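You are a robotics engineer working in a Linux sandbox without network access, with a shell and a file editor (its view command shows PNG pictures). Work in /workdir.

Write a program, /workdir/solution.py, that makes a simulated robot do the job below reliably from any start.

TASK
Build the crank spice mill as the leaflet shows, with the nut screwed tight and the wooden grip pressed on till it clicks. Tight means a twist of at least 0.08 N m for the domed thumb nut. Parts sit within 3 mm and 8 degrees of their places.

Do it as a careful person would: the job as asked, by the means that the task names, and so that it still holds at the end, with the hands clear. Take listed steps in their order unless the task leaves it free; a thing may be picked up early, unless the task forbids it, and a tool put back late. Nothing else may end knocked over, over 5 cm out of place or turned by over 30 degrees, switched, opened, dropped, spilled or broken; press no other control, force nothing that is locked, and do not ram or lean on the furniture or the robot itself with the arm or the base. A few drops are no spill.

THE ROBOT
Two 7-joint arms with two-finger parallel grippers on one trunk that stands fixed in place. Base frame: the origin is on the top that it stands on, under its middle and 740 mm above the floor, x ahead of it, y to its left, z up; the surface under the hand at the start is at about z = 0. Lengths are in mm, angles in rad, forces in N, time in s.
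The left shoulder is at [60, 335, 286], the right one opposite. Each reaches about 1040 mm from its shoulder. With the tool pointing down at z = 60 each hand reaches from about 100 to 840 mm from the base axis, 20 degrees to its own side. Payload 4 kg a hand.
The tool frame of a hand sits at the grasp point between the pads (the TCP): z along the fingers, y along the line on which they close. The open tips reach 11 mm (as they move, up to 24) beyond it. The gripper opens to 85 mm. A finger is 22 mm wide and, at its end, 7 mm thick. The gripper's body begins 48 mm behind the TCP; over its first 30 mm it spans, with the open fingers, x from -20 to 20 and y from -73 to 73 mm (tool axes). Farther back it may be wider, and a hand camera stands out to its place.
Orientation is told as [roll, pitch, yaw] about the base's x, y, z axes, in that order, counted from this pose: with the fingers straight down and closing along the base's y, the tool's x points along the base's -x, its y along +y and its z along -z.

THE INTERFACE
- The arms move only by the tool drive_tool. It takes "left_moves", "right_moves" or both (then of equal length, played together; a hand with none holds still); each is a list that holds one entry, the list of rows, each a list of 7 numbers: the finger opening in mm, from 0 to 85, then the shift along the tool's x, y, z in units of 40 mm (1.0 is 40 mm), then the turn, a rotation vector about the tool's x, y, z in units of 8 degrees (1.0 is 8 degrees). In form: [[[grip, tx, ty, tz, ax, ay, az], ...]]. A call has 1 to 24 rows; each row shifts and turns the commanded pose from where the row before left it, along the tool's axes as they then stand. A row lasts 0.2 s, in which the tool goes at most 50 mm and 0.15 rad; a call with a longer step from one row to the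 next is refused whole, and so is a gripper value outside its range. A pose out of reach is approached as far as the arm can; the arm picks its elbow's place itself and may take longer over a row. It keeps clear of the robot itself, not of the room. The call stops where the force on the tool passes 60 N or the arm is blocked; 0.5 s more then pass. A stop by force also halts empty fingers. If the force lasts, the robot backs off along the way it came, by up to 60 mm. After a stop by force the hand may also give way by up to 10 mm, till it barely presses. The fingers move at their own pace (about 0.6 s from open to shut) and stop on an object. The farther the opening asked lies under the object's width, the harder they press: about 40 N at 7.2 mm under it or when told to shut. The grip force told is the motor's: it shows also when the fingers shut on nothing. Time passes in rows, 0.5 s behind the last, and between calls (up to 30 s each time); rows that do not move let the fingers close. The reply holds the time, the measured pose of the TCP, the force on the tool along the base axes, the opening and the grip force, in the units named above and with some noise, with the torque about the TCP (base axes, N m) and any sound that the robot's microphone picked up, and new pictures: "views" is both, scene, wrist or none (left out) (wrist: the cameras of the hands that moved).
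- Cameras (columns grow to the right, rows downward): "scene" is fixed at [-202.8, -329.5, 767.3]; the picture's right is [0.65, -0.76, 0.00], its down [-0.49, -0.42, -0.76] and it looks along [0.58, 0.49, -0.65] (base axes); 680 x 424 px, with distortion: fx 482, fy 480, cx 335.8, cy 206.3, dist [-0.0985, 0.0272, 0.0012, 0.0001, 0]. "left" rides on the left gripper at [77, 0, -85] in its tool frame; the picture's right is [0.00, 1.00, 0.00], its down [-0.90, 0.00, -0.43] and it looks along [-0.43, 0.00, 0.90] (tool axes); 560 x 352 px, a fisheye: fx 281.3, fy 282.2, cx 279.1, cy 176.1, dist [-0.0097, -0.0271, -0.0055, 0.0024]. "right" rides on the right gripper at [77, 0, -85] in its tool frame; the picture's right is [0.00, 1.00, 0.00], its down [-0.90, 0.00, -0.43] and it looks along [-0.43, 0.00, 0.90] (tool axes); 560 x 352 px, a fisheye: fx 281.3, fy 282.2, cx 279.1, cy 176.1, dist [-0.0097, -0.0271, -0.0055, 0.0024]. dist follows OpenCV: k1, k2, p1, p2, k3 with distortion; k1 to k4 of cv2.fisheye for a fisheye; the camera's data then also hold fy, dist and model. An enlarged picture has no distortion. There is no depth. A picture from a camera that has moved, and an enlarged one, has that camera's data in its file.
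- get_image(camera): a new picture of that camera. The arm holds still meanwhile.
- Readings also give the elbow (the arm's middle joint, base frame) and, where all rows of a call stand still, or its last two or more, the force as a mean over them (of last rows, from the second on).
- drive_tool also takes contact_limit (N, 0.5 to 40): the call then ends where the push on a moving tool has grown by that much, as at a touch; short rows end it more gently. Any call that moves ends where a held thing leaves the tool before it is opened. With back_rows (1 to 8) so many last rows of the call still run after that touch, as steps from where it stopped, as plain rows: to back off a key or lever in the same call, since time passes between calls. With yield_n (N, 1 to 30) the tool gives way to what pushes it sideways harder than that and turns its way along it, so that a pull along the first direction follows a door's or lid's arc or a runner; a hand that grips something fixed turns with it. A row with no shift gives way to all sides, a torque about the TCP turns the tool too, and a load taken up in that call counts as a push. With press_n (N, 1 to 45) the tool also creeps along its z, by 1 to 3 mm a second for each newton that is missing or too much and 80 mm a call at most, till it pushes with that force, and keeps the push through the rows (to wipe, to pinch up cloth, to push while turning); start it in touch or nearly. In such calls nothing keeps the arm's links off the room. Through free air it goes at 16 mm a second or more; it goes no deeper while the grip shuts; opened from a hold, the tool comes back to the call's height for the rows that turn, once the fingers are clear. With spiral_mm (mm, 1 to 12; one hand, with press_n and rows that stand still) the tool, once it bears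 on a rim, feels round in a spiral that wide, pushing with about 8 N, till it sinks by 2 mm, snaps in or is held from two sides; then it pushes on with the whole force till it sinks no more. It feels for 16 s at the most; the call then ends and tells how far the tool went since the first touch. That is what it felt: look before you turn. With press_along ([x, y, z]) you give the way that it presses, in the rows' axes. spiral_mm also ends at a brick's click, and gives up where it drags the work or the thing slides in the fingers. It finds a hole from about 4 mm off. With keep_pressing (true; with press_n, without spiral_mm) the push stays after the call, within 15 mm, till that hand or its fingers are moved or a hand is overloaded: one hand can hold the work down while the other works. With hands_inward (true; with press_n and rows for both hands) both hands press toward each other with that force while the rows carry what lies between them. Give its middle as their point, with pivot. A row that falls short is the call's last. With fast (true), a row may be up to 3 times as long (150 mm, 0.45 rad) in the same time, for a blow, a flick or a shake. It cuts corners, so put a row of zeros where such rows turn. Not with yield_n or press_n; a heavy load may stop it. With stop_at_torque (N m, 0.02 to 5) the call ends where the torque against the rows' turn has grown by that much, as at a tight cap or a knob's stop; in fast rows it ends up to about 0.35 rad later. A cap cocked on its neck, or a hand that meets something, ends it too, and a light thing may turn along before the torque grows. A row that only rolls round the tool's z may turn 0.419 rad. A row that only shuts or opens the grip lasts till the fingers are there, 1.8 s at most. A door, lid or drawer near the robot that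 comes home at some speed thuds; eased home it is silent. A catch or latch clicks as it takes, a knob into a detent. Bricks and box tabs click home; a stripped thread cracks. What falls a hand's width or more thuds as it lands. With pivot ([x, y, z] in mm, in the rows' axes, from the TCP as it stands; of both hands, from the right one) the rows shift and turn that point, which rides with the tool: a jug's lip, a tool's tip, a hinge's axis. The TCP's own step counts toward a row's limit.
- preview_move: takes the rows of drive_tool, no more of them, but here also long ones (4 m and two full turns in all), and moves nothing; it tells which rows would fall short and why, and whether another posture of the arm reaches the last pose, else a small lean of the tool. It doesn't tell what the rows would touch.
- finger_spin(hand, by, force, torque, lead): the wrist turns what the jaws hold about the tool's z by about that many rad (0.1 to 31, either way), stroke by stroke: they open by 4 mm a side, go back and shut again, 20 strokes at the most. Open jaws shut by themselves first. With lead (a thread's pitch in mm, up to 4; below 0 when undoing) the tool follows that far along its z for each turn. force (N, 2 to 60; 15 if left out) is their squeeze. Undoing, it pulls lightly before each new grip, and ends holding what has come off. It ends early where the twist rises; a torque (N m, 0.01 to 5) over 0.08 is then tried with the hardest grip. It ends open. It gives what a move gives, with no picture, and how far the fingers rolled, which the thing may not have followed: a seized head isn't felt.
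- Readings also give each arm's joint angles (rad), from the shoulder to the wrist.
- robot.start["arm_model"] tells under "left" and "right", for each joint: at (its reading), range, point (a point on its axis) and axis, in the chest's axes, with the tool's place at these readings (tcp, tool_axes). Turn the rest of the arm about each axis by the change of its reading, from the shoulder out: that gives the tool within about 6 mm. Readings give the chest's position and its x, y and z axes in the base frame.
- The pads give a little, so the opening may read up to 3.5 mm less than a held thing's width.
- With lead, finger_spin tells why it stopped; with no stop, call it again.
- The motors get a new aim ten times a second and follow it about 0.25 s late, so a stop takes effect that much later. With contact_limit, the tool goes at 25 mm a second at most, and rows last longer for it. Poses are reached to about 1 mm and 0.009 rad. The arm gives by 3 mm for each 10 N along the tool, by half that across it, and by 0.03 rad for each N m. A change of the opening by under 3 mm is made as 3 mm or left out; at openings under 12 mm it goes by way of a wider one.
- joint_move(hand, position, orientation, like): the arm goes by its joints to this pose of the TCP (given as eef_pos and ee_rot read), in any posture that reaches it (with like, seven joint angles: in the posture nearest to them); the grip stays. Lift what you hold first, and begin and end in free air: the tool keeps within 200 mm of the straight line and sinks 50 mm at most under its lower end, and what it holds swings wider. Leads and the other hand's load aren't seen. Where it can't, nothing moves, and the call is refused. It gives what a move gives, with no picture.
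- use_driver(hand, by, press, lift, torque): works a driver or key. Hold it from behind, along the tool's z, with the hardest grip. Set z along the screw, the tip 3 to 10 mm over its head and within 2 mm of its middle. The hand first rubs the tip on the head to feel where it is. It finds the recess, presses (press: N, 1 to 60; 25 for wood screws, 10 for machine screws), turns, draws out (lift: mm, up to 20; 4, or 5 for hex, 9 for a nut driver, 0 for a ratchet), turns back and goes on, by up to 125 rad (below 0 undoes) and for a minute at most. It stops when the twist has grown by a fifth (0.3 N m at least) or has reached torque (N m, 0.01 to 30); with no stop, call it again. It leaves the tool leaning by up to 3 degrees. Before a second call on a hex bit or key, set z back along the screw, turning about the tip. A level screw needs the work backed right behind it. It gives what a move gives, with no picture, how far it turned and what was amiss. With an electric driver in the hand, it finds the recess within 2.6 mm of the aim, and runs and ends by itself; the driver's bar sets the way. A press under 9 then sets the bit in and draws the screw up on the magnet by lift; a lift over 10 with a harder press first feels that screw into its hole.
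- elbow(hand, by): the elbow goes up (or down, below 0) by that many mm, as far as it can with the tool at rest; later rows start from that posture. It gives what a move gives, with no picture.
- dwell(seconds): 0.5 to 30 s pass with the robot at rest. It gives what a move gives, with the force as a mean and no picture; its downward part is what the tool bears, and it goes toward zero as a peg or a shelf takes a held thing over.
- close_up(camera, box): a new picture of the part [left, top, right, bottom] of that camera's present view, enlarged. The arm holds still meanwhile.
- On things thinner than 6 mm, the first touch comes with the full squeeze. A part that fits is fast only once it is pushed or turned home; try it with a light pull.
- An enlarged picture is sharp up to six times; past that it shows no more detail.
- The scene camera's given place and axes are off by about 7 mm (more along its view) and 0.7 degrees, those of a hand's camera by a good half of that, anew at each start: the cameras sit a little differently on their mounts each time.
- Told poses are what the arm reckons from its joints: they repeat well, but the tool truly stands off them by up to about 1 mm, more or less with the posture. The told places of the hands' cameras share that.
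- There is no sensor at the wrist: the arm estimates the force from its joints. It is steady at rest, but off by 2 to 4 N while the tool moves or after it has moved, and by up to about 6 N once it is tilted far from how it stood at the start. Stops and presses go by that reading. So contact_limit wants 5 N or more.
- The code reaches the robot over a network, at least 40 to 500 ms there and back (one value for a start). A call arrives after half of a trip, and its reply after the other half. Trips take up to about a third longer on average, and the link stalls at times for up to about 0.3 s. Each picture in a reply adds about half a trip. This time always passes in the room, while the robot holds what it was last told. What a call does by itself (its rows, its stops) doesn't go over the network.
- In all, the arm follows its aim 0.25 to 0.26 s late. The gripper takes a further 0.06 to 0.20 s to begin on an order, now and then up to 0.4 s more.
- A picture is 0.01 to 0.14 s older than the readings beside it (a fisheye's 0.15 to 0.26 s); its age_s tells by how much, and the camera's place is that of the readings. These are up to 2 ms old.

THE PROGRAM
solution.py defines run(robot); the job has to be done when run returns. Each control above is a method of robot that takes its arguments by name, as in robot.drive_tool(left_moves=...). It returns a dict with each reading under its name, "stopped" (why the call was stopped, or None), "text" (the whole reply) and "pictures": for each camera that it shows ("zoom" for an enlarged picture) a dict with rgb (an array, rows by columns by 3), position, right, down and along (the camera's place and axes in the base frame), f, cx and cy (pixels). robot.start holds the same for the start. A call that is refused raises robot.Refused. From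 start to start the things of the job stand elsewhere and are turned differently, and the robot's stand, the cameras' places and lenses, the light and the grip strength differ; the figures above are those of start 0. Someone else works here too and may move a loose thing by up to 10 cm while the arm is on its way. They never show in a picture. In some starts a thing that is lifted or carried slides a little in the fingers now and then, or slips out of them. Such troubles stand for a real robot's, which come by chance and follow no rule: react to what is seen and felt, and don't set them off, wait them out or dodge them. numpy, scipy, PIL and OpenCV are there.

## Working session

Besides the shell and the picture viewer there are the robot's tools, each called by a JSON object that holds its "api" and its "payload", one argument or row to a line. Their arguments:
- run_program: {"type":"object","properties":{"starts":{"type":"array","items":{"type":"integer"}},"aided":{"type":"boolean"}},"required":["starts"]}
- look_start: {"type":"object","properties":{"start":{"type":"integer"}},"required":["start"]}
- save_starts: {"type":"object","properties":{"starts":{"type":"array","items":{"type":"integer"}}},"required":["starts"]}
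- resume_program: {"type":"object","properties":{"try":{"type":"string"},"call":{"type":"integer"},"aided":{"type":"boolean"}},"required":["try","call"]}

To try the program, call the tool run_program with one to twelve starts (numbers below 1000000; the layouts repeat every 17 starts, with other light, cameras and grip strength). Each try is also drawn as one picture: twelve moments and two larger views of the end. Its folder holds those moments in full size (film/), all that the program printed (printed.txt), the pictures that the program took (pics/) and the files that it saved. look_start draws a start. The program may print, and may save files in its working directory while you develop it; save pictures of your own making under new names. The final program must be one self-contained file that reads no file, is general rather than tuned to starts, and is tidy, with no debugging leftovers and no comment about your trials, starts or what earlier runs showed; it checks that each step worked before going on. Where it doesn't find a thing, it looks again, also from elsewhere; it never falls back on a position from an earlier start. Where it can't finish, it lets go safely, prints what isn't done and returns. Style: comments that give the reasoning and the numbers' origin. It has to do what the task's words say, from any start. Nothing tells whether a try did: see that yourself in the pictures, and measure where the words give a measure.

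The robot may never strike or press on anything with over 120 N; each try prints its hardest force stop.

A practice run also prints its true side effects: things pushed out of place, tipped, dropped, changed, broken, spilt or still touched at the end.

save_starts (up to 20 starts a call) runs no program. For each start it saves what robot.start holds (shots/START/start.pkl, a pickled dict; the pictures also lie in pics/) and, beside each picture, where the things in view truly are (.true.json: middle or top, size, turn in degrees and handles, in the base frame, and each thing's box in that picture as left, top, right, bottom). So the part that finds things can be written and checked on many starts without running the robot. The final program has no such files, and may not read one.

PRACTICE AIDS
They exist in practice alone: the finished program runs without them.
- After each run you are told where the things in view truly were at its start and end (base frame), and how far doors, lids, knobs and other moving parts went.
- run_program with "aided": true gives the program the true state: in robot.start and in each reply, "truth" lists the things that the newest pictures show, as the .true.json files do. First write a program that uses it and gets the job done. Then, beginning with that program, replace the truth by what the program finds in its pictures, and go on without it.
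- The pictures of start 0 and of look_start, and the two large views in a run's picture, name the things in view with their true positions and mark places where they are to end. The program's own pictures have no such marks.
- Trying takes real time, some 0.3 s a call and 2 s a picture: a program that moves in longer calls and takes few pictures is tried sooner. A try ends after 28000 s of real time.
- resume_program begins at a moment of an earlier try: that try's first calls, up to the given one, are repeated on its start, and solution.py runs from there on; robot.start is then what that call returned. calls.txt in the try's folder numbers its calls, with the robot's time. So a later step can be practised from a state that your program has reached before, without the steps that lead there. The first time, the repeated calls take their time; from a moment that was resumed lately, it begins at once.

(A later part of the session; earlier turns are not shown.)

```bash
cd /workdir; cat dev/p9a_mover.py
```

```text
# ======================================================================================
# Getting about
# ======================================================================================

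WRIST_CEILING = 580.0  # a shelf hangs over the bench from 640 mm up
CARRY_HEIGHT = 62.0  # over every low part, also one that has been moved unseen
PARK_HEIGHT = 245.0  # over the finished mill, which is 211 mm high
STRAIN_LIMIT = 0.8
COLUMN = Lathe([(0, 0), (52, 0), (52, 190), (72, 210), (72, 360), (0, 360)]).surface(8.0)
MAST = rod(58, 0, 330).surface(8.0)


def cost_of(option):
    return option[0]


class Mover:
    """Moves the hands about the bench, clear of what is known to stand there."""

    def __init__(self, robot):
        self.rig = Rig(robot)
        self.bench = Bench()
        self.places = self.bench.places
        self.middle = 0.0  # the y of the middle of the work
        self.parks = {}

    def pillars(self):
        """Points on the robot's own mast and shoulders."""
        return [MAST, *(COLUMN + arm.shoulder * [1, 1, 0] for arm in self.rig.arms)]

    def obstacles(self, arm, without=(), at_once=False):
        """Points on all that this hand could run into. Unless the other hand has to stay
        where it is, plans count on its being parked by then."""
        other = self.rig.other(arm)
        there = other.pose if other.needed or at_once else self.parks[other]
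        clouds = self.pillars() + [carry(there, block.surface(10.0)) for block in self.hand(other)]
        clouds += [carry(frame, SHAPES[name].cloud) for name, frame in self.places.items()
                   if name not in without]
        return np.vstack(clouds)

    def clearance(self, blocks, tool, obstacles):
        """How near these blocks in the tool's frame come to an obstacle, up to 30 mm. There are
        walls 195 mm behind the leaflet's foot, and 600 to 700 mm to the right of the work."""
        corners = np.vstack([block.corners for block in blocks])
        local = carry(inverse(tool), obstacles)
        near = local[np.all((local > corners.min(0) - 30) & (local < corners.max(0) + 30), axis=1)]
        x, y, _ = carry(tool, corners).T
        return min(self.places["leaflet"][0, 3] + 180 - x.max(), y.min() - (self.middle - 590),
                   *(block.distance(near).min(initial=30.0) for block in blocks))

    def headroom(self, blocks, tool):
        """How high the lowest corner of these blocks is over the bench or a tray's floor."""
        corners = carry(tool, np.vstack([block.corners for block in blocks]))
        return min(corner[2] - self.bench.floor(corner)
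                   for corner in corners[np.argsort(corners[:, 2])[:8]])

    def hand(self, arm):
        """The gripper and what it holds, as blocks."""
        blocks = gripper(arm.width if arm.load else max(arm.opening, arm.width))
        return blocks + [arm.load.bounds()] if arm.load else blocks

    def travel(self, arm, goal, opening=None):
        """Up, across and down to the goal, once the other hand is out of the way."""
        other = self.rig.other(arm)
        if not other.needed:
            self.park(other)
        self.cross(arm, goal, opening)

    def park(self, arm):
        if gap(arm.aim, self.parks[arm])[0] > 5:
            self.cross(arm, self.parks[arm])

    def cross(self, arm, goal, opening=None):
        """Empty jaws go to the new opening on the way across, when they are clear."""
        opening = arm.opening if arm.load or opening is None else opening
        way = self.find_way(arm, goal, self.hand(arm) + gripper(opening) * (opening != arm.opening))
        if opening != arm.opening and way[0][2, 3] > arm.aim[2, 3] + 1:
            arm.go(way[0])
        arm.opening = opening
        for part in np.array_split(way, len(way) // 14 + 1):
            arm.go(*part, rest=1)
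            arm.raise_elbow()

    def find_way(self, arm, goal, blocks):
        """The poses that lead to the goal, if need be by way of a place with room to unwind."""
        roll = arm.read("joint angles")[6] * arm.mirror[6]
        obstacles = self.obstacles(arm, at_once=True)
        best = self.leg(arm, [arm.aim, goal], roll, blocks, obstacles)
        for aside, height in itertools.product((0, -0.5, 0.5), (PARK_HEIGHT, 150)):
            hub = arm.hanging(heading(goal[:3, 3] - arm.shoulder) + aside, 380, height)
            if best[0] > 1.5 and self.clearance(blocks, hub, obstacles) > 15:
                costs, (first, second) = zip(self.leg(arm, [arm.aim, hub], roll, blocks, obstacles),
                                             self.leg(arm, [hub, goal], 0.0, blocks, obstacles))
                best = min(best, (max(costs) + 0.3, first + second), key=cost_of)
        if best[0] == np.inf:
            raise Trouble(f"the {arm.side} hand has no free way")
        return best[1]

    def leg(self, arm, ends, roll, blocks, obstacles):
        """The cost and the poses of a way straight up, across as low as is free, and down."""
        goal, best = ends[1], (np.inf, [])
        if np.hypot(*(goal - ends[0])[:2, 3]) > 60:
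            ends = [shifted(end, max(0, CARRY_HEIGHT - self.headroom(blocks, end)) * UP)
                    for end in ends]
        low, high = sorted(end[2, 3] for end in ends)
        for height in np.arange(low, max(high, WRIST_CEILING - HAND) + 20, 20):
            above = [shifted(end, max(0, height - end[2, 3]) * UP) for end in ends]
            routes = [(arm.route_strain(route, roll) + 0.004 * len(route), [above[0], *route])
                      for route in arm.routes(*above)]
            for cost, route in sorted(routes, key=cost_of):
                cost += (height - low) / 400
                if cost < best[0]:
                    between = [blend(a, b, 0.5) for a, b in zip(route, route[1:])]
                    room = min(self.clearance(blocks, tool, obstacles) for tool in route + between)
                    if room > 1.0:
                        cost += max(0, 15 - room) / 15
                        best = min(best, (cost, [*route, goal]), key=cost_of)
            if best[0] < 0.45 + (height - low) / 400:
                break
        return best

    def draw_in(self, arm):
        """Bring a hand in from under the shelf, so that it is free to rise in a swing."""
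        low = shifted(arm.aim, (PARK_HEIGHT - arm.aim[2, 3]) * UP)
        near = arm.hanging(heading(low[:3, 3] - arm.shoulder), 310, PARK_HEIGHT)
        arm.drive(low, pose(low[:3, :3], near[:3, 3]), rest=1)

    def vantage(self, arm, point, radius, height, yaw, slant):
        """The reachable pose with a free view of a point that is nearest to the wished one,
        after its cost."""
        blocks, obstacles = gripper(WIDE_OPEN), self.obstacles(arm)
        changes = itertools.product(wrap(circle(16)), (0, -0.15, 0.15, -0.3, 0.3, 0.5),
                                    (0, -0.3, 0.3, -0.55, 0.55), (0, 0.25, -0.2, 0.5))
        for cost, (aside, flatter, lean, farther) in sorted(
                ((np.abs(change) @ [0.5, 1.5, 0.7, 1.2], change) for change in changes),
                key=cost_of):
            tool = arm.looking_at(point, height * (1 + farther), yaw + aside, slant + flatter, lean)
            # The picture spans -0.18 to 1.06 rad from the fingers' line; the palm hides its end.
            if not (0 <= slant + flatter + lean <= 0.8 and arm.strain(tool) < 0.6
                    and tool[2, 3] - HAND * tool[2, 2] <= WRIST_CEILING):
                continue
            sight = carry(tool, arm.mount[:3, 3]) - point
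            along = np.clip((obstacles - point) @ unit(sight), radius + 10, np.linalg.norm(sight))
            if (np.linalg.norm(obstacles - point - np.outer(along, unit(sight)), axis=1).min() > 8
                    and self.headroom(blocks, tool) > 25
                    and self.clearance(blocks, tool, obstacles) > 15):
                return 2 * cost + arm.effort(tool), tool
        return np.inf, None

    def viewer(self, point, radius, height, yaw, slant):
        """The empty arm that gets such a view most easily; the yaw may be left to it."""
        def cost(arm):
            wish = arm.easy_yaw(point) if yaw is None else yaw
            return self.vantage(arm, point, radius, height, wish, slant)[0]
        return min((arm for arm in self.rig.arms if not arm.load), key=cost)

    def face(self, arm, point, *view):
        """Bring a hand's camera to such a view."""
        tool = self.vantage(arm, point, *view)[1]
        if tool is None:
            raise Trouble(f"the {arm.side} hand can't get a view of {np.round(point)}")
        self.travel(arm, tool, WIDE_OPEN)

    def look(self, arm, point, radius, *view):
        """An enlarged picture of what lies within the radius round a point. With None for the
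        arm, the better one is taken."""
        arm = arm or self.viewer(point, radius, *view)
        self.face(arm, point, radius, *view)
        return arm.zoom(ball(point, radius))

    def recover(self):
        """After trouble: note what was dropped, and draw both hands back from the work."""
        for arm in self.rig.arms:
            arm.needed = False
            if arm.load and arm.load.lost():
                self.places[arm.load.name] = self.bench.landing(arm.load.name, arm.load.frame)
                self.bench.upset.add(arm.load.name)
                arm.load = None
            if arm.aim[2, 2] > -0.3:  # a level hand leaves the crank backward
                arm.jaws(66)
                arm.drive(arm.aim @ pose(None, [0, 0, -60]), step=10)
            elif arm.aim[2, 3] < PARK_HEIGHT - 5:
                arm.drive(shifted(arm.aim, min(80, PARK_HEIGHT - arm.aim[2, 3]) * UP), step=15)
        for arm in self.parks:
            if arm.turned_over():
                self.draw_in(arm)
                arm.swing(self.parks[arm])
```

```bash
cd /workdir; cat dev/p6_arm.py; cat dev/p9b_finder.py
```

```text
# ======================================================================================
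# Arms
# ======================================================================================

ROW_MM, ROW_RAD = 40.0, np.radians(8)  # the units of a row of drive_tool
MOST_ROWS = 24
UPPER_ARM, FOREARM, HAND = 421.0, 314.0, 310.0  # between the joints' points in arm_model
NOMINAL_MOUNT = pose(np.array([[0, -0.9024, -0.431], [1, 0, 0], [0, -0.431, 0.9024]]),
                     [77, 0, -85])
WIDE_OPEN = 85.0
OUT_OF_REACH = "out of reach"  # the words of a reply in which a row fell short


class Rig:
    """The robot with its latest readings."""

    def __init__(self, robot):
        self.robot = robot
        self.reading = robot.start
        self.left, self.right = Arm(self, "left"), Arm(self, "right")
        self.arms = (self.left, self.right)
        self.snapped = False  # whether the microphone has heard a snap since this was cleared

    def call(self, control, **arguments):
        try:
            self.reading = getattr(self.robot, control)(**arguments)
        except self.robot.Refused as refusal:
            raise Trouble(f"{control} was refused: {refusal}") from refusal
        self.snapped |= any(line.startswith("heard") and ("snap" in line or "click" in line)
                            for line in self.reading["text"].splitlines())
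        return self.reading

    def other(self, arm):
        return self.right if arm is self.left else self.left


class Arm:
    """One arm, its gripper and its camera."""

    def __init__(self, rig, side):
        self.rig, self.side = rig, side
        model = rig.robot.start["arm_model"][side]
        self.shoulder = np.add(rig.reading["chest position"], [*model["point"][0][:2], 0])
        # The left arm's turning joints count the other way round.
        self.mirror = np.where(np.arange(7) % 2, 1.0, np.sign(model["axis"][0][2]))
        self.mount = NOMINAL_MOUNT  # the camera in the tool's frame
        self.aim = self.pose  # rows count from the commanded pose, so it is kept track of
        self.opening = min(WIDE_OPEN, self.width)
        self.load = None  # what it holds
        self.needed = False  # whether it has to stay where it is

    def read(self, name):
        return np.array(self.rig.reading[f"{self.side}_{name}"], float)

    @property
    def pose(self):
        axes = Rotation.from_euler("xyz", self.read("ee_rot")).as_matrix() @ FINGERS_DOWN
        return pose(axes, self.read("eef_pos"))

    @property
    def width(self):
        return float(self.read("grip_width"))

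    # ---------------------------------------------------------------- reach

    def posture(self, tool):
        """The joint angles for a tool pose with the elbow straight up, as the right arm
        counts them, and the distance from shoulder to wrist. The last angle, the roll, is 0
        with the camera on the side away from the shoulder."""
        fingers = tool[:3, 2]
        span = tool[:3, 3] - HAND * fingers - self.shoulder
        stretch = np.linalg.norm(span)
        at_wrist, at_shoulder = (
            np.arccos(np.clip((stretch ** 2 + a ** 2 - b ** 2) / (2 * stretch * a), -1, 1))
            for a, b in ((FOREARM, UPPER_ARM), (UPPER_ARM, FOREARM)))
        sideways = level(heading(span) + np.pi / 2)
        forearm = turn(sideways * at_wrist) @ unit(span)
        hinge = unit(np.cross(forearm, fingers))
        # A wrist that is nearly straight bends back sooner than the forearm turns right round.
        if hinge @ sideways < -0.6 * min(1.0, angle_between(forearm, fingers)):
            hinge = -hinge
        return np.array([heading(span), angle_between(UP, span) - at_shoulder, 0.0,
                         at_wrist + at_shoulder, angle_about(-forearm, sideways, hinge),
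                         angle_about(hinge, forearm, fingers),
                         angle_about(-fingers, -hinge, tool[:3, 1])]), stretch

    def strain(self, tool):
        """0 well inside the joints' ranges, 1 or more at their ends. The elbow's range gives
        stretches of 244 to 735 mm; the wrist bends by 2.04 and rolls by 3.05 rad. An upper arm
        that leans back or swings behind its shoulder may meet the scene camera, or come forward
        again turned over; and the arms meet when one is 110 mm from the other's shoulder."""
        joints, stretch = self.posture(tool)
        ends = carry(tool, [0 * UP, -HAND * UP]) - self.shoulder * [1, -1, 1]
        return max(0.0, (310 - stretch) / 55, (stretch - 670) / 57, (abs(joints[5]) - 1.6) / 0.4,
                   (abs(joints[6]) - 2.1) / 0.7, (0.2 - joints[1]) / 0.2, (abs(joints[0]) - 1.7) / 0.5,
                   (210 - np.hypot(*ends.T[:2]).min()) / 70)

    def effort(self, tool):
        """The strain, with a leaning to near poses: far ones leave few routes to them."""
        distance = np.hypot(*(tool[:3, 3] - self.shoulder)[:2])
        return self.strain(tool) + distance / 1000 + max(0, distance - 600) / 150

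    def route_strain(self, route, roll):
        """The strain along a route. The roll is counted on from that at its start, as the
        wrist can't pass from one end of its range to the other."""
        strains = list(map(self.strain, route))
        rolls = np.abs(np.unwrap([roll, *(self.posture(tool)[0][6] for tool in route)]))
        return (max(0.3, *strains) + 0.3 * np.mean(strains)
                + 5 * max(0, rolls.max() - 3.0, max(strains) - 0.9))

    def routes(self, start, goal):
        """Lists of poses from start to goal: straight or round the shoulder, with the hand
        turning either way."""
        a, b = start[:3, 3] - self.shoulder, goal[:3, 3] - self.shoulder
        short = wrap(heading(goal[:3, 1]) - heading(start[:3, 1]))
        for spin in (short, short - np.copysign(2 * np.pi, short)):
            unspun = pose(about_z(-spin) @ goal[:3, :3], goal[:3, 3])
            distance, angle = gap(start, unspun)
            shares = np.linspace(0, 1, int(max(distance / 30, (angle + abs(spin)) / 0.2)) + 2)[1:]
            for bow in (0.0, 0.5, 1.0):
                route = []
                for share in shares:
                    straight = blend(start, unspun, share)
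                    radius = (1 - share) * np.hypot(*a[:2]) + share * np.hypot(*b[:2])
                    arc = radius * level(heading(a) + share * wrap(heading(b) - heading(a)))
                    aside = (self.shoulder + arc - straight[:3, 3]) * [1, 1, 0]
                    route.append(pose(about_z(share * spin) @ straight[:3, :3],
                                      straight[:3, 3] + bow * aside))
                yield route

    # ---------------------------------------------------------------- moves

    def rows_to(self, goals, step, turn_step):
        """Rows, and the pose after each, that lead through the goals in straight lines."""
        rows, here = [], self.aim
        for goal in goals:
            distance, angle = gap(here, goal)
            count = int(max(1, np.ceil(distance / step), np.ceil(angle / turn_step)))
            start = here
            for k in range(1, count + 1):
                there = blend(start, goal, k / count)
                change = inverse(here) @ there
                numbers = [self.opening, *change[:3, 3] / ROW_MM,
                           *turn_vector(change[:3, :3]) / ROW_RAD]
                rows.append(([float(number) for number in numbers], there))
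                here = there
        return rows

    def drive(self, *goals, step=35.0, turn_step=0.13, rest=0, **options):
        """Go through the goals; `rest` rows more let the arm come to a stand. Returns why
        the move was stopped, or None."""
        rows = self.rows_to(list(goals) + [goals[-1]] * rest, step, turn_step)
        for first in range(0, len(rows), MOST_ROWS):
            part = rows[first:first + MOST_ROWS]
            moves = {f"{self.side}_moves": [[row for row, _ in part]]}
            reply = self.rig.call("drive_tool", **moves, **options)
            stopped = reply["stopped"] or (OUT_OF_REACH if OUT_OF_REACH in reply["text"] else None)
            self.aim = part[-1][1]
            if stopped:
                self.aim = self.pose
                return stopped
        return None

    def go(self, *goals, **options):
        """A move through free air, which has to arrive."""
        self.arrived(goals[-1], self.drive(*goals, **options))

    def arrived(self, goal, stopped):
        for _ in range(2):
            distance, angle = gap(self.pose, goal)
            if distance < 13 and angle < 0.06 and stopped in (None, OUT_OF_REACH):
                return
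            stopped = stopped or self.drive(goal, rest=3)  # it may only be lagging
        self.aim = self.pose
        raise Trouble(f"the {self.side} hand fell {distance:.0f} mm and {angle:.2f} rad short"
                      f" ({stopped or 'no reason given'})")

    def settle(self, goal, within=0.25, tries=5):
        """The joints stick by up to 1 mm; the readings show that, so aim off against it."""
        for _ in range(tries):
            distance, angle = gap(self.pose, goal)
            if distance < within and angle < 0.006:
                return
            here = self.pose
            axes = blend(pose(), pose(goal[:3, :3] @ here[:3, :3].T), 0.7)[:3, :3]
            self.drive(pose(axes @ self.aim[:3, :3],
                            self.aim[:3, 3] + 0.7 * (goal[:3, 3] - here[:3, 3])), rest=1)

    def swing(self, goal):
        """Go by the joints, and arrive with the elbow straight up."""
        like = self.posture(goal)[0] * self.mirror
        angles = Rotation.from_matrix(goal[:3, :3] @ FINGERS_DOWN).as_euler("xyz")
        stopped = self.rig.call("joint_move", hand=self.side, position=goal[:3, 3].tolist(),
                                orientation=angles.tolist(), like=like.tolist())["stopped"]
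        self.aim = goal
        self.arrived(goal, stopped)

    def turned_over(self):
        """Whether the shoulder or the wrist is in another posture than the reckoned one."""
        strays = self.read("joint angles") * self.mirror - self.posture(self.pose)[0]
        return max(abs(strays[0]), abs(strays[4])) > np.pi / 2

    def hanging(self, bearing, radius, height):
        """The pose with the fingers down and the wrist unrolled, told from the shoulder."""
        return pose(downward(bearing + np.pi),
                    self.shoulder * [1, 1, 0] + radius * level(bearing) + height * UP)

    def raise_elbow(self):
        """The reach is reckoned for an elbow straight up, but it drifts aside in long moves."""
        joints = self.read("joint angles")
        if abs(joints[2] * np.sin(joints[1])) > 0.25:
            self.rig.call("elbow", hand=self.side, by=300)

    def jaws(self, opening):
        self.opening = float(np.clip(opening, 0, WIDE_OPEN))
        self.drive(self.aim)

    # ---------------------------------------------------------------- looks

    def snap(self):
        return View(self.rig.robot.get_image(camera=self.side)["pictures"][self.side], self)

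    def zoom(self, points):
        """An enlarged picture of the patch that holds these points."""
        whole = View(self.rig.robot.start["pictures"][self.side], self)
        pixels = whole.project(points)
        low, high = pixels.min(axis=0), pixels.max(axis=0)
        half = max(np.max(high - low) / 2, 32)  # a smaller patch would show no more detail
        corners = np.clip((low + high) / 2 + [[-half], [half]], 0, whole.size)
        if np.min(corners[1] - corners[0]) < 24:
            return self.snap()
        box = np.round(corners).astype(int).ravel().tolist()
        return View(self.rig.robot.close_up(camera=self.side, box=box)["pictures"]["zoom"], self)

    def looking_at(self, point, height, yaw, slant, lean):
        """The tool pose from which the camera sees a point from that height above it, along a
        line that is `slant` off the vertical."""
        axes = downward(yaw, lean)
        eye = point + height * (UP - np.tan(slant) * level(yaw))
        return pose(axes, eye - axes @ self.mount[:3, 3])

    def easy_yaw(self, point):
        """The yaw at which the wrist is in the middle of its roll over a point."""
        return heading(self.shoulder - point)



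# ======================================================================================
# Finding things
# ======================================================================================

# Looks at the body from which a hand camera's mount is worked out, as (roll, height, slant):
# rolling the hand shows a sideways offset, and two heights part it from a tilt.
MOUNT_LOOKS = ((0, 288, 0.3), (1.5, 288, 0.1), (1.5, 170, 0.35), (0, 170, 0.15),
               (-1.5, 170, 0.35), (-1.5, 288, 0.55))
# Spots that together show the bench, as x and the distance to either side of the body.
SURVEY_SPOTS = ((440, 230), (200, 120), (200, 330), (380, 400))
OUTER_SPOTS = ((60, 180), (40, 450), (520, 330), (200, 0))
SURVEY_HEIGHT = 335.0
LEDGES = (86.0, 140.0)  # the body's top and the cover, on which a falling thing may stay
# Large and plain things are sought first, so that the small ones aren't found on them.
SEARCH_ORDER = (*FURNITURE, "drawer", "hopper", "cover", "spindle", "ring burr", "crank",
                "setting ring", "nut", "grip", "collar")
# The share of its edges from which a thing is worth a closer look, counts as seen where it
# is expected, and counts as found: close up, things give 0.43 and more, look-alikes 0.31.
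GLIMPSED, SIGHTED, CERTAIN = 0.25, 0.3, 0.37
LINTEL = line_edge((-38, -50, 47.4), (38, -50, 47.4), 3.0)  # the top of the drawer's mouth


def fit_tip(frame, view, others=()):
    """The pose of an upright spindle by its tip, with the turn of its square."""
    found = max((fit(TIP, frame @ pose(about_z(yaw)), [view], SLIDE + SWIVEL, 2.0, others)
                 for yaw in (0, -np.pi / 6, np.pi / 6)), key=share_of)
    if found.share < SIGHTED:
        raise Trouble("the spindle's tip doesn't show where it should")
    return found


class Finder(Mover):
    """Finds the things and measures where they stand."""

    def __init__(self, robot):
        super().__init__(robot)
        self.built = []  # the parts that are on the mill

    def survey(self):
        """Find the body, calibrate both hand cameras on it, and chart the bench."""
        for arm in self.rig.arms:
            arm.mount = NOMINAL_MOUNT
        self.places["body"] = self.first_sight()
        middle = self.places["body"][:3, 3]
        if not self.parks:
            # Till it is found, the leaflet is taken to stand as close behind the body as it can.
            self.places["leaflet"] = pose(about_z(-np.pi / 2), middle + [90, 0, 0])
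            self.middle = middle[1]
            self.leave_start()
        close, wide = [], []
        for arm in self.rig.arms:
            for roll, height, slant in MOUNT_LOOKS:
                close.append(self.look(arm, middle + 43 * UP, 95, height,
                                       arm.easy_yaw(middle) + roll, slant))
                wide += [arm.snap()] * (height > 250)
            wide += [self.overlook(arm, spot) for spot in self.spots(arm, SURVEY_SPOTS)]
        for doubt in (9.0, 2.0):
            found = fit(SHAPES["body"], self.places["body"], close, SLIDE + SWIVEL, doubt,
                        calibrate=self.rig.arms)
            self.places["body"] = found.frame
        if np.sort(found.shares)[2] < SIGHTED:
            raise Trouble("the pictures of the body don't agree")
        chart = Chart(wide, (-50, self.middle - 440), (720, self.middle + 480))
        shares = {}
        for name in SEARCH_ORDER:
            for sighting in self.bench.sightings(name, chart)[:1]:
                if sighting.share > GLIMPSED:
                    self.places[name], shares[name] = sighting.frame, sighting.share
        # No hand goes down to the bench before it is known where everything lies.
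        for name in SEARCH_ORDER:
            if name != "leaflet" and shares.get(name, 0) < (GLIMPSED if name in TRAYS else CERTAIN):
                self.locate(name)

    def first_sight(self):
        """The body's rough place: where two pictures from uncalibrated cameras agree on it."""
        def pictures():
            yield View(self.rig.robot.get_image(camera="scene")["pictures"]["scene"])
            for roll, arm in itertools.product((0.0, 0.8, -0.8), self.rig.arms):
                if self.parks:
                    yield self.overlook(arm, self.places["body"][:3, 3], roll)
                    continue
                if roll:  # a step toward the robot shows more of the bench, and uncovers it
                    arm.go(shifted(arm.aim, [-50, 0, 0]), rest=2)
                yield arm.snap()

        seen = []
        for view in pictures():
            for sighting in self.bench.sightings("body", Chart([view], (100, -450), (620, 550)))[:1]:
                if sighting.share > SIGHTED:
                    if any(gap(sighting.frame, other)[0] < 40 for other in seen):
                        return sighting.frame
                    seen.append(sighting.frame)
        raise Trouble("the mill's body is not to be seen")

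    def leave_start(self):
        """Swing both arms out to either side of the work, as far as the wall allows."""
        for arm in self.rig.arms:
            self.draw_in(arm)
        for arm in self.rig.arms:
            aside = max(np.copysign(230, arm.shoulder[1]), self.middle - 480 - arm.shoulder[1])
            self.parks[arm] = arm.hanging(np.arcsin(min(aside, 230) / 330), 330, PARK_HEIGHT)
        for arm in self.rig.arms:
            arm.swing(self.parks[arm])

    def spots(self, arm, pattern):
        side = np.sign(arm.shoulder[1])
        return [np.array([x, self.middle + side * aside, 0]) for x, aside in pattern]

    def overlook(self, arm, spot, roll=0.0):
        """A wide picture of the bench round a spot."""
        self.face(arm, spot, 160, SURVEY_HEIGHT, arm.easy_yaw(spot) + roll, 0.2)
        return arm.snap()

    def inspect(self, name, frame, arm=None, yaw=None):
        """Measure a thing in close pictures, steep and slanting. True if it is there."""
        shape = SHAPES[name]
        middle = carry(frame, shape.middle)
        patch = middle, shape.reach + 12, 140 + shape.reach
        arm = arm or self.viewer(*patch, None, 0.3)
        yaw = arm.easy_yaw(middle) if yaw is None else yaw
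        looks = [(0, 0.15), (0, 0.5)]
        if name == "crank" or name in self.bench.upset:  # a free pose needs a third side
            looks.append((1.4, 0.45))
        views = [self.look(arm, *patch, yaw + roll, slant) for roll, slant in looks]
        if name in self.bench.upset and name != "crank":
            found = self.bench.measure_fallen(name, frame, views)
        else:
            found = self.bench.measure(name, readings(name, frame), views, 3.0)
        # Where most of a shape is hidden, the few edges that are left can fit anything.
        if (found.share < CERTAIN or min(found.shares) < 0.7 * SIGHTED
                or found.count < 40 * len(views) or not colours_fit(name, found.frame, views)):
            return False
        if name == "spindle" and tilt(found.frame) < ASKEW:
            view = self.look(arm, carry(found.frame, 132 * UP), 22, 135, yaw, 0.5)
            found = fit_tip(found.frame, view)
        self.note(name, found.frame)
        return True

    def note(self, name, frame):
        """Record a thing's pose; what has been built onto the body goes along with it."""
        if name == "body":  # its sides look alike, so take the turn nearest to the last one
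            old = self.places["body"]
            change = heading(frame[:3, 0]) - heading(old[:3, 0])
            frame = frame @ pose(about_z(wrap(change, np.pi / 2) - change))
            for part in self.built:
                self.places[part] = frame @ inverse(old) @ self.places[part]
        self.places[name] = frame

    def seek(self, name, near=None):
        """Look for a thing round a place, then over the whole bench and also lying over."""
        if name != "body":
            self.places.pop(name, None)
        spots = [spot for pattern in (SURVEY_SPOTS, OUTER_SPOTS) for arm in self.rig.arms
                 for spot in self.spots(arm, pattern)] + [self.places["body"][:3, 3]]
        if near is not None:
            spots = [near * [1, 1, 0], *sorted(spots, key=lambda spot: np.hypot(*(spot - near)[:2]))]
        for spot in spots:
            try:
                if self.seek_round(name, spot):
                    return
            except Trouble as trouble:
                print(f"looking for the {name}: {trouble}")
                self.recover()
            if name not in ("body", *FURNITURE):
                self.bench.upset.add(name)
        raise Trouble(f"the {name} is not to be found")

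    def seek_round(self, name, spot):
        arm = self.viewer(spot, 160, SURVEY_HEIGHT, None, 0.2)
        views = [self.overlook(arm, spot, roll) for roll in (-0.8, 0.8)]
        known = [carry(frame, SHAPES[other].cloud) for other, frame in self.places.items()
                 if other not in (name, *TRAYS)] + self.pillars()
        charts = [Chart(views, spot[:2] - 230, spot[:2] + 230, 0.0, known)]
        mill = self.places["body"][:2, 3]
        if name in self.bench.upset and np.hypot(*(spot[:2] - mill)) < 150:
            charts += [Chart(views, mill - 80, mill + 80, floor, known)
                       for floor in LEDGES[:1 + ("cover" in self.built)]]
        sightings = [each for chart in charts for each in self.bench.sightings(name, chart)[:2]]
        return any(sighting.share > GLIMPSED and self.inspect(name, sighting.frame)
                   for sighting in sorted(sightings, key=share_of, reverse=True))

    def locate(self, name, arm=None, yaw=None):
        """Bring a thing's place up to date; it may have been moved."""
        if name not in self.places:
            self.seek(name)
        elif not self.inspect(name, self.places[name], arm, yaw):
            print(f"the {name} is not where it was")
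            self.seek(name, self.places[name][:3, 3])

    def shows_mouth(self, frame):
        """Whether the side of the body that is -y in this frame has the drawer's mouth."""
        middle = carry(frame, [0, -50, 30])
        view = self.look(None, middle, 60, 190, heading(frame[:3, 1]), 0.7)
        edges = Edges(view, carry(frame, LINTEL[:, :3]), LINTEL[:, 3:] @ frame[:3, :3].T, 4.0)
        # The mouth's top edge is borne out along 0.9 of its length; the wood's figure on a
        # plain side is less straight, and gives 0.4 at the most.
        return max(np.mean(edges.match(np.full(len(LINTEL), offset), 0.4)[1])
                   for offset in np.arange(-2, 2.1, 0.25)) > 0.62
```

```bash
cd /workdir; cat dev/p9c_handler.py; cat dev/p7_parts.py
```

```text
# ======================================================================================
# Taking things up and setting them down
# ======================================================================================

TOUCH = 6.0  # N; the force reading wanders by up to 4 N in a move
PAD = 11.0  # half a pad's width; things are held that far in from the fingertips as well
LEANS = (0, -0.25, 0.25, -0.45, 0.45, -0.65, 0.65)
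# The yaws and leans at which a turned part that lies on its side is taken from above. With
# the first two it can be stood up, as the camera clears the bench both before and after.
FROM_ABOVE = ((0, -0.72), (np.pi, 0.85), (0, -1.2), (np.pi, 1.2), (0, -1.57), (np.pi, 1.57),
              (0, -1.9), (np.pi, 1.9))
RESTING = 1.5  # the cost of setting a thing down to take it anew, against strain and lean
# How wide a round thing is where it is pinched, and how far over its foot the fingertips
# end: that keeps them off what it will sit on.
PINCHES = {"ring burr": (52, 20.5), "cover": (24, 15.5), "collar": (18, 2.5),
           "setting ring": (35, 2), "nut": (23.3, 2), "grip": (27.8, 10)}
# How far a held thing may have slid along, and turned about, these axes: the level one in the
# pads' plane, the line on which they close, and the one along which its weight pulls.
SLIP = (1.0, 0.4, 3.0, 0.015, 0.1, 0.015)
RUN_UP = Box((-60, 60), (-195, 0), (6, 60))  # the room that the drawer needs before the body

Grasp = collections.namedtuple("Grasp", "cost tool width")


def pinch(point, yaw, lean, width, cost=0.0):
    """A grasp with the pads' middle over a point and their lowest corner at its height."""
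    axes = downward(yaw, lean)
    pad = np.add(point, PAD * (np.cos(lean) + abs(np.sin(lean))) * UP)
    return Grasp(cost + abs(lean), pose(axes, pad - (tip_reach(width) - PAD) * axes[:, 2]), width)


def grasps(name, toppled=False):
    """The ways to take a thing; the tool's poses are in the thing's frame."""
    if name == "hopper":  # wider than the jaws: pinch its rim, along the slope of its wall
        return [Grasp(0.0, pose(turn(np.cross(UP, outward) * 0.33) @ downward(yaw),
                                45 * outward + 47.2 * UP), 6.7)
                for yaw in circle(16) for outward in (level(yaw + np.pi / 2), level(yaw - np.pi / 2))]
    if name == "body":  # between the hole in its top and one of its sides
        return [Grasp(0.0, pose(downward(side + yaw), 35.6 * level(side) + 89 * UP), 34.5)
                for side in circle(4) for yaw in (-np.pi / 2, np.pi / 2)]
    if name == "drawer":  # just behind its front, or in its middle if the fingers lean
        return [pinch([0, 42 if lean else 14, 8], yaw, lean, 78)
                for yaw in (-np.pi / 2, np.pi / 2) for lean in LEANS]
    if name == "spindle" and toppled:  # by its shaft, where that is well off the bench
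        return [pinch([0, 0, 62], yaw, lean, 8.0) for yaw, lean in FROM_ABOVE]
    if name == "spindle":  # by its square
        return [pinch([0, 0, 127], yaw, lean, 5.9) for yaw in circle(4) for lean in LEANS[:5]]
    if name == "crank":  # best by its eye, with its whole length in the camera's view
        found = [pinch([x, 0, height], yaw, lean, 11.6 if x else 17.8,
                       x / 100 + 0.15 * (bool(x) == bool(yaw)) + 0.2 * height)
                 for x in (0, 28, 44, 58) for yaw in (0, np.pi) for lean in LEANS
                 for height in (1.0, 2.5)]
        # Where it lies along a rim or rolled against one, it can be fetched out by its pin.
        return found + [pinch([PIN[0], 0, height], yaw, lean, 6.0, 0.6 + height / 20)
                        for yaw in (-np.pi / 2, np.pi / 2) for height in (7.5, 13)
                        for lean in ((-0.8, 0.8) if toppled else LEANS)]
    width, height = PINCHES[name]
    return [pinch(height * UP, yaw, lean, width, RESTING * (abs(lean) > LYING))
            for yaw, lean in (FROM_ABOVE if toppled else itertools.product(circle(24), LEANS))]


def tightness(room):
    """The cost of working with so many mm to spare."""
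    return np.inf if room < 1.0 else max(0.0, 8 - room) / 7


class Load:
    """A thing in a gripper. `hold` is its pose in the tool's frame."""

    def __init__(self, arm, name, home, view):
        self.arm, self.name, self.shape = arm, name, SHAPES[name]
        self.home, self.width = home, arm.width
        self.hold = self.taken = inverse(arm.pose) @ home
        # One picture tells distance poorly, but with much the same error each time. So later
        # fits are compared with this one, made while the thing still stands at a known height.
        self.seen = self.fitted(view)

    @property
    def frame(self):
        return self.arm.pose @ self.hold

    def lost(self):
        return self.arm.width < self.width - 2.5

    def bounds(self):
        return Placed(self.shape.box, self.hold[:3, 3], self.hold[:3, :3])

    def fitted(self, view, drop=0.0, swing=0.0):
        """The fit, in the tool's frame, of the thing after a slide by about `drop` mm or a swing
        about the pads by that angle. The hopper swings about its rim, the rest in the pads' plane."""
        closing = view.tool[:3, 1]
        across = unit(np.cross(closing, UP))
        axes = np.stack([across, closing, np.cross(across, closing)], axis=1)
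        on_rim = self.name == "hopper"
        pads = carry(view.tool, (tip_reach(self.width) - PAD) * UP)
        start = (pose(turn(swing * (across if on_rim else closing)), pads - drop * axes[:, 2])
                 @ shifted(view.tool @ self.taken, -pads))
        found = fit(self.shape, start, [view], range(6), 1.5, axes=axes,
                    sway=np.multiply(SLIP, [1, 3, 1, 3, 1, 1] if on_rim else 1))
        found.frame = inverse(view.tool) @ found.frame
        return found

    def check(self):
        """Look whether the thing has slid in the fingers, and follow it if it has."""
        view = self.arm.zoom(self.shape.surround(self.frame))
        found = self.fitted(view)
        # Edges that lie close together can pass for each other, so a slide has to fit better,
        # and a swing better still.
        swings = itertools.product((0, 3), (-0.2, -0.13, -0.07, 0.07, 0.13, 0.2))
        for margin, moves in ((0.08, [(drop, 0) for drop in range(-6, 22, 3)]), (0.13, swings)):
            other = max((self.fitted(view, *move) for move in moves), key=share_of)
            found = other if other.share > found.share + margin else found
        if found.share < 0.5 * self.seen.share:
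            raise Trouble(f"the {self.name} doesn't show in the fingers as it did")
        before, after = (carry(each.frame, self.shape.cloud) for each in (self.seen, found))
        across = np.cross(after - before, unit(before - self.arm.mount[:3, 3]))
        slid = np.linalg.norm(across, axis=1).mean() > 0.5
        self.hold = found.frame @ inverse(self.seen.frame) @ self.taken if slid else self.taken


class Handler(Finder):
    """Picks things up so that they can be used, if need be by way of a rest on the bench."""

    def __init__(self, robot):
        super().__init__(robot)
        self.tried = []  # the grasps of the present step, as (arm, the tool's pose)

    def seating(self, arm, name, hold, width):
        """The cost of putting a thing that is held so in its place, and its poses on the way."""
        raise NotImplementedError

    def loose(self):
        """The things that may be moved out of the way; the spindle needs its socket."""
        return [name for name in self.places
                if name not in ("spindle", "body", *FURNITURE, *self.built)]

    def reaching(self, arm, tool):
        """The cost of taking something with the tool there: near, upright grasps are best, and
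        one that has just been tried gives way to others."""
        if arm.strain(tool) > STRAIN_LIMIT:
            return np.inf
        gaps = [gap(tool, earlier) for other, earlier in self.tried if other is arm]
        return (arm.effort(tool) + 2 * max(0, angle_between(tool[:3, 2], -UP) - 0.7)
                + sum(0.6 if angle < 0.4 else 0.2 for distance, angle in gaps if distance < 50))

    def plan(self, name, for_use, without=()):
        """The best (arm, grasp, opening) for a thing, or None."""
        frame, best = self.places[name], (np.inf, None)
        toppled = tilt(frame) > LYING
        obstacles = {arm: self.obstacles(arm, (name, *without)) for arm in self.rig.arms}
        options = [(grasp.cost + self.reaching(arm, frame @ grasp.tool), arm, grasp)
                   for arm in self.rig.arms for grasp in grasps(name, toppled)]
        for cost, arm, grasp in sorted(options, key=cost_of):
            if cost >= best[0]:
                break
            tool = frame @ grasp.tool
            lack = max(0, 0.6 - self.headroom(gripper(grasp.width), tool))
            if lack > 9 * toppled:  # a toppled thing may be taken nearer to the pads' edges
                continue
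            tool = shifted(tool, lack * UP)
            grasp = grasp._replace(tool=inverse(frame) @ tool)
            squeeze, opening = min(
                (extra + tightness(self.clearance(gripper(opening) + gripper(grasp.width)[4:],
                                                  tool, obstacles[arm])), opening)
                for spare, extra in ((15, 0), (7, 0.2))
                for opening in [min(WIDE_OPEN, grasp.width + spare)])
            before = tool @ pose(None, -60 * UP)
            cost += (squeeze + 0.5 * max(0, arm.strain(shifted(tool, 80 * UP)) - 0.5)
                     + tightness(self.clearance(gripper(WIDE_OPEN), before, obstacles[arm])))
            if for_use and cost < best[0]:
                cost += min(RESTING * (1 + len(self.tried)),
                            self.seating(arm, name, inverse(grasp.tool), grasp.width)[0])
            if cost < best[0]:
                best = cost, (arm, grasp, opening)
        return best[1]

    def blocker(self, name, plan):
        """The loose thing that lies on this one or leaves no room for the fingers, if any."""
        shape, frame = SHAPES[name], self.places[name]
        loose = [other for other in self.loose() if other != name]
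        for other in loose if name in PINCHES else ():
            points = carry(self.places[other], SHAPES[other].cloud) - carry(frame, shape.middle)
            if np.any(np.linalg.norm(points[points[:, 2] > 0, :2], axis=1) < shape.high[0] - 1):
                return other
        if plan is None:
            for other in sorted(loose, key=lambda other: gap(frame, self.places[other])[0])[:2]:
                if self.plan(name, False, [other]):
                    return other
            raise Trouble(f"no hand can get at the {name}")
        return None

    def pick(self, name, for_use=True):
        """Take a thing up, and return the arm that holds it."""
        if name not in self.places:
            self.seek(name)
        plan = self.plan(name, for_use)
        if plan:  # measure it with the camera of the hand that takes it, and from the same side
            self.locate(name, plan[0], heading(-(self.places[name] @ plan[1].tool)[:3, 0]))
        else:
            self.locate(name)
        plan = self.plan(name, for_use)
        blocker = self.blocker(name, plan)
        if blocker and for_use:
            self.set_down(self.pick(blocker, False))
            return self.pick(name)
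        if plan is None:
            raise Trouble(f"no hand can get at the {name}")
        arm, grasp, opening = plan
        self.tried.append((arm, self.places[name] @ grasp.tool))
        self.grasp(name, arm, grasp, opening)
        arm.go(shifted(arm.aim, 25 * UP), step=8)
        return arm

    def grasp(self, name, arm, grasp, opening):
        shape = SHAPES[name]

        def glance(frame, doubt, free=SLIDE):
            view = arm.zoom(shape.surround(frame))
            found = fit(shape, frame, [view], free, doubt, self.bench.neighbours(name, frame),
                        sway=(3, 3, 1.5, 0.1, 0.1, 0.1))
            if found.share < 0.7 * SIGHTED:
                raise Trouble(f"the {name} is not where it was measured")
            return found.frame, view

        tool = self.places[name] @ grasp.tool
        top = carry(self.places[name], shape.cloud)[:, 2].max()
        back = pose(None, [0, 0, (top + 12 - carry(tool, tip_reach(opening) * UP)[2]) / tool[2, 2]])
        self.travel(arm, tool @ back, opening)
        self.places[name], _ = glance(self.places[name], 2.0)
        tool = self.places[name] @ grasp.tool
        arm.go(tool @ back, rest=1)
        arm.settle(tool @ back, within=0.6)
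        if arm.drive(arm.aim @ inverse(back), step=4, contact_limit=TOUCH + 2, rest=1):
            arm.go(arm.aim @ back, step=10)
            raise Trouble(f"the fingers met something on their way down to the {name}")
        arm.settle(tool, within=0.4)
        arm.jaws(grasp.width - 8 if name == "drawer" else 0)
        try:
            if not -3.5 < arm.width - grasp.width < 2.5:
                raise Trouble(f"the jaws shut to {arm.width:.1f} mm on the {name}")
            free = {"crank": range(6), "spindle": SLIDE + TILT, "drawer": SLIDE + SWIVEL,
                    "body": SLIDE + SWIVEL}.get(name, SLIDE)
            free = range(6) if tilt(self.places[name]) > ASKEW else free
            frame, view = glance(arm.pose @ inverse(grasp.tool), 1.5, free)
        except Trouble:
            arm.jaws(opening)
            arm.go(arm.aim @ back, step=10)
            raise
        arm.load = Load(arm, name, frame, view)
        del self.places[name]

    def lower(self, arm, by, step=2.5):
        """Go straight down till a touch. True if there was one."""
        stopped = arm.drive(shifted(arm.aim, -by * UP), step=step, contact_limit=TOUCH, rest=2)
        self.still_held(arm)
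        return bool(stopped)

    def still_held(self, arm):
        if arm.load and arm.load.lost():
            raise Trouble(f"the {arm.load.name} has slipped out of the fingers")

    def release(self, arm):
        """Let go, and draw the fingers back along themselves till they are over the thing."""
        load, frame = arm.load, arm.load.frame
        arm.jaws(load.width + 11)
        self.places[load.name], arm.load = frame, None
        tip = carry(arm.aim, tip_reach(arm.opening) * UP)[2]
        top = carry(frame, load.shape.cloud)[:, 2].max()
        arm.go(arm.aim @ pose(None, [0, 0, (top + 12 - tip) / min(arm.aim[2, 2], -0.5)]), step=10, rest=2)

    def resting_place(self, arm, takers):
        """A free place from which one of these arms easily takes the held thing again. What
        can't be stood up as it is held is laid down with room for a grasp that allows it."""
        load, best = arm.load, (np.inf, None)
        stances = [] if load.name == "spindle" else [pose()]  # it stands only in its socket
        if tilt(load.home) > ASKEW:
            stances += [shifted(stance, -3 * UP) for stance in toppled_stances(load.name)[:1]]
        if not stances:
            return load.home
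        body, obstacles = self.places["body"], self.obstacles(arm)
        if load.name != "drawer" and "drawer" not in self.built:
            obstacles = np.vstack([obstacles, carry(self.site, RUN_UP.surface(15.0))])
        blocks, outline = gripper(min(WIDE_OPEN, load.width + 11)), [load.shape.box]

        def standing_up(frame):
            tools = [frame @ grasp.tool for grasp in grasps(load.name, True)[:2]]
            return 2 * RESTING + min(
                min(self.reaching(taker, tool) for taker in takers)
                + tightness(self.clearance(gripper(60), tool, obstacles) - 10) for tool in tools)

        ahead = body[:3, 3] - [170, 0, 0]
        spots = [np.array([x, body[1, 3] + aside, 0]) for x in range(150, 451, 30)
                 for aside in range(-330, 331, 30)]
        costs = [np.linalg.norm(spot - ahead) / 600 + min(
            taker.effort(pose(downward(taker.easy_yaw(spot)), spot + 25 * UP))
            for taker in takers) for spot in spots]
        for stance, (cost, spot) in itertools.product(stances, sorted(zip(costs, spots), key=cost_of)):
            lying, centring = tilt(stance) > LYING, carry(stance, load.shape.middle) * [-1, -1, 0]
            for yaw in circle(12) if cost + 0.3 + 2 * RESTING * lying < best[0] else ():
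                frame = (pose(about_z(yaw), spot + self.bench.floor(spot) * UP)
                         @ shifted(stance, centring))
                tool = frame @ inverse(load.hold)
                total = cost + self.reaching(arm, tool)
                if total < best[0] and self.headroom(blocks, tool) > -1:
                    total += tightness(min(self.clearance(outline, frame, obstacles) - 20,
                                           self.clearance(blocks, tool, obstacles)))
                    total += standing_up(frame) if lying and total < best[0] else 0
                    best = min(best, (total, frame), key=cost_of)
        if best[1] is None:
            raise Trouble(f"there is no room to set the {load.name} down")
        return best[1]

    def set_down(self, arm, takers=()):
        frame = self.resting_place(arm, takers or self.rig.arms)
        hover = shifted(frame, 20 * UP)
        self.travel(arm, hover @ inverse(arm.load.hold))
        arm.load.check()
        arm.go(hover @ inverse(arm.load.hold), rest=1)
        self.lower(arm, 21)
        self.release(arm)

    def fetch(self, name):
        """Get a thing into a hand that can put it in its place. Returns that arm."""
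        for _ in range(4):
            arm = next((arm for arm in self.rig.arms if arm.load), None) or self.pick(name)
            load = arm.load
            # What lay askew is measured better once it has been stood up, if it can stand.
            steady = tilt(load.home) < ASKEW or name in ("spindle", "crank")
            if (load.name == name and steady
                    and self.seating(arm, name, load.hold, load.width)[0] < np.inf):
                return arm
            self.set_down(arm, [taker for taker in self.rig.arms if load.name == name and any(
                self.seating(taker, name, inverse(grasp.tool), grasp.width)[0] < 1
                for grasp in grasps(name)[:28])])
        raise Trouble(f"the {name} can't be taken in a way that suits its place")

# ======================================================================================
# The things on the bench. All sizes were measured in enlarged pictures. A thing's frame
# stands in the middle of its foot, with z up.
# ======================================================================================

def square(half, low, high):
    return Box((-half, half), (-half, half), (low, high))


def rod(radius, low, high, chamfer=0.0):
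    top = [(radius, high - chamfer), (radius - chamfer, high)] if chamfer else [(radius, high)]
    return Lathe([(0, low), (radius, low), *top, (0, high)])


def washer(radius, height):
    """A part that slides on the 8 mm shaft: a 9 mm hole and chamfers of 1 mm."""
    return Lathe([(4.5, 1), (5.5, 0), (radius - 1, 0), (radius, 1), (radius, height - 1),
                  (radius - 1, height), (5.5, height), (4.5, height - 1)])


def tray(width, rim, rests=()):
    """Of a tray only the rim and the rests show edges; its walls slope into its floor."""
    bars = [Box((-width / 2, width / 2), (side * 150, side * 147), (rim - 1.5, rim)) for side in (-1, 1)]
    bars += [Box((side * width / 2, side * (width / 2 - 3)), (-150, 150), (rim - 1.5, rim))
             for side in (-1, 1)]
    blocks = [Box((x - 3.5, x + 3.5), (85, 116), (TRAY_FLOOR, 12.5)) for x in rests]
    return Shape(bars + blocks, spacing=8.0, grain=0.8)


TRAY_FLOOR = 4.0
TRAYS = ("burr tray", "crank tray")
FURNITURE = (*TRAYS, "leaflet")
SPINDLE_TOP = 146.6
PIN = np.array([78.0, 0.0, 24.0])  # the tip of the crank's pin
CRANK_PIN = Placed(Lathe([(0, 5.7), (3, 5.7), (3, 22), (1.9, 24), (0, 24)]), [PIN[0], 0, 0])
SPINDLE_END = [square(2.95, 125.5, 135.8), rod(2.5, 135.8, SPINDLE_TOP, 1)]
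KNOB = Lathe([(0, 7.6), (3.7, 7.6), (3.7, 16), (6, 16), (7.8, 18), (7.8, 24), (6, 26), (0, 26)])
KNOB_WIDTH, KNOB_MIDDLE = 15.6, np.array([0.0, -21.0, 20.0])  # in the drawer's frame
SHAPES = {
    # The drawer's mouth is on the body's -y side.
    "body": Shape([square(62, 0, 12), square(50, 12, 76), square(54, 76, 86)],
                  [rod(20.4, 76, 86), Box((-40, 40), (-50, 40), (12, 47.4)), square(40, 47.4, 76)],
                  spacing=3.0),
    # The drawer's frame stands at the back face of its front plate; it slides in along y.
    "drawer": Shape([Box((-39, 39), (0, 86), (0, 31.4)), Box((-43.8, 43.8), (-7.6, 0), (0, 38.8)),
                     Placed(KNOB, [0, 0, 20], turn([np.pi / 2, 0, 0]))],
                    [Box((-35.2, 35.2), (0, 82), (4, 31.4))], spacing=3.0, grain=0.3),
    "ring burr": Shape([Lathe([(15, 0), (19.8, 0), (19.8, 18), (26, 18), (26, 29.2), (25.2, 30),
                               (15.8, 30), (15, 29.2)])]),
    "spindle": Shape([rod(3, 0, 10), Lathe([(0, 10), (13.3, 10), (13.3, 18), (5.5, 39), (0, 39)]),
                      rod(4, 39, 125.5, 1), *SPINDLE_END]),
    "hopper": Shape([Lathe([(27, 0), (29.8, 0), (29.8, 11.5), (46, 39.5), (46, 49.2), (45.2, 50),
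                            (43.7, 50), (43.7, 40), (27, 12)])], spacing=3.0),
    "cover": Shape([Lathe([(4.5, 0), (42, 0), (42, 6), (46, 6), (46, 8), (12, 14.2), (12, 25.2),
                           (11.2, 26), (5.3, 26), (4.5, 25.2)])], spacing=3.0),
    "collar": Shape([washer(9, 12)], spacing=1.0),
    "setting ring": Shape([washer(17.6, 10)], spacing=1.5, grain=0.25),
    # The crank's frame stands under its eye, with x toward the pin.
    "crank": Shape([square(8.9, 0, 8), Box((8.9, 85.8), (-5.8, 5.8), (0.3, 5.7)), CRANK_PIN],
                   [square(3.4, 0, 8)], spacing=1.5, grain=0.2),
    "nut": Shape([Lathe([(0, 0), (11.6, 0), (11.6, 11.5), (11.1, 12.5), (9, 17.3), (5, 20), (0, 20)])],
                 spacing=1.0, grain=0.25),
    "grip": Shape([Lathe([(0, 0), (8.8, 0), (13, 8.4), (14, 19.4), (13.1, 26.4), (8, 32), (0, 33)])],
                  spacing=1.5, grain=0.25),
    "burr tray": tray(230, 16),
    "crank tray": tray(200, 13, rests=(-19.5, 34.5)),
    # The leaflet's frame stands under the middle of its lower edge; it leans back along y.
    "leaflet": Shape([Placed(Box((-210, 210), (0, 3), (0, 297)), [0, 0, 0], turn([-0.47, 0, 0]))],
                     spacing=10.0, grain=1.5),
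}
# Two details that are measured by themselves, from close up.
TIP = Shape([rod(4, 100, 125.5, 1), *SPINDLE_END], spacing=0.6)
CRANK_END = Shape([Box((50, 85.8), (-5.8, 5.8), (0.3, 5.7)), CRANK_PIN], spacing=0.7)

# After what turn about its z a thing looks the same again. Those left out are round.
PERIODS = {"body": np.pi / 2, "drawer": 2 * np.pi, "crank": 2 * np.pi, "burr tray": np.pi,
           "crank tray": np.pi, "leaflet": np.pi}

# By what angle a turned part leans when it has toppled over, from the slope of its outline.
TOPPLED = {"ring burr": 1.5, "spindle": 1.655, "hopper": 1.18, "collar": 1.57,
           "setting ring": 1.57, "nut": 1.57, "grip": 1.48}

# Green less blue, in tones, as the least and the most. Steel measures 0.03 to 0.26, pale
# wood 0.29 to 0.45 and brass 0.40 to 0.83; the rest is room for the light's colour.
STEEL, WOOD, BRASS = (-0.15, 0.29), (0.22, 0.56), (0.33, 1.2)
HUES = {"drawer": WOOD, "grip": WOOD, "hopper": BRASS, "setting ring": BRASS, "nut": BRASS,
        "ring burr": STEEL, "cover": STEEL, "collar": STEEL, "crank": STEEL}
# Green itself, in tones. The crank measures 4.2 to 4.8, and a tray 4.9 to 5.6. The collar
# measures 4.9 to 5.3, and the spindle's socket, which is of its size, 4.0 to 4.5.
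SHADES = {"crank": (0, 5.0), "collar": (4.6, 6)}
```

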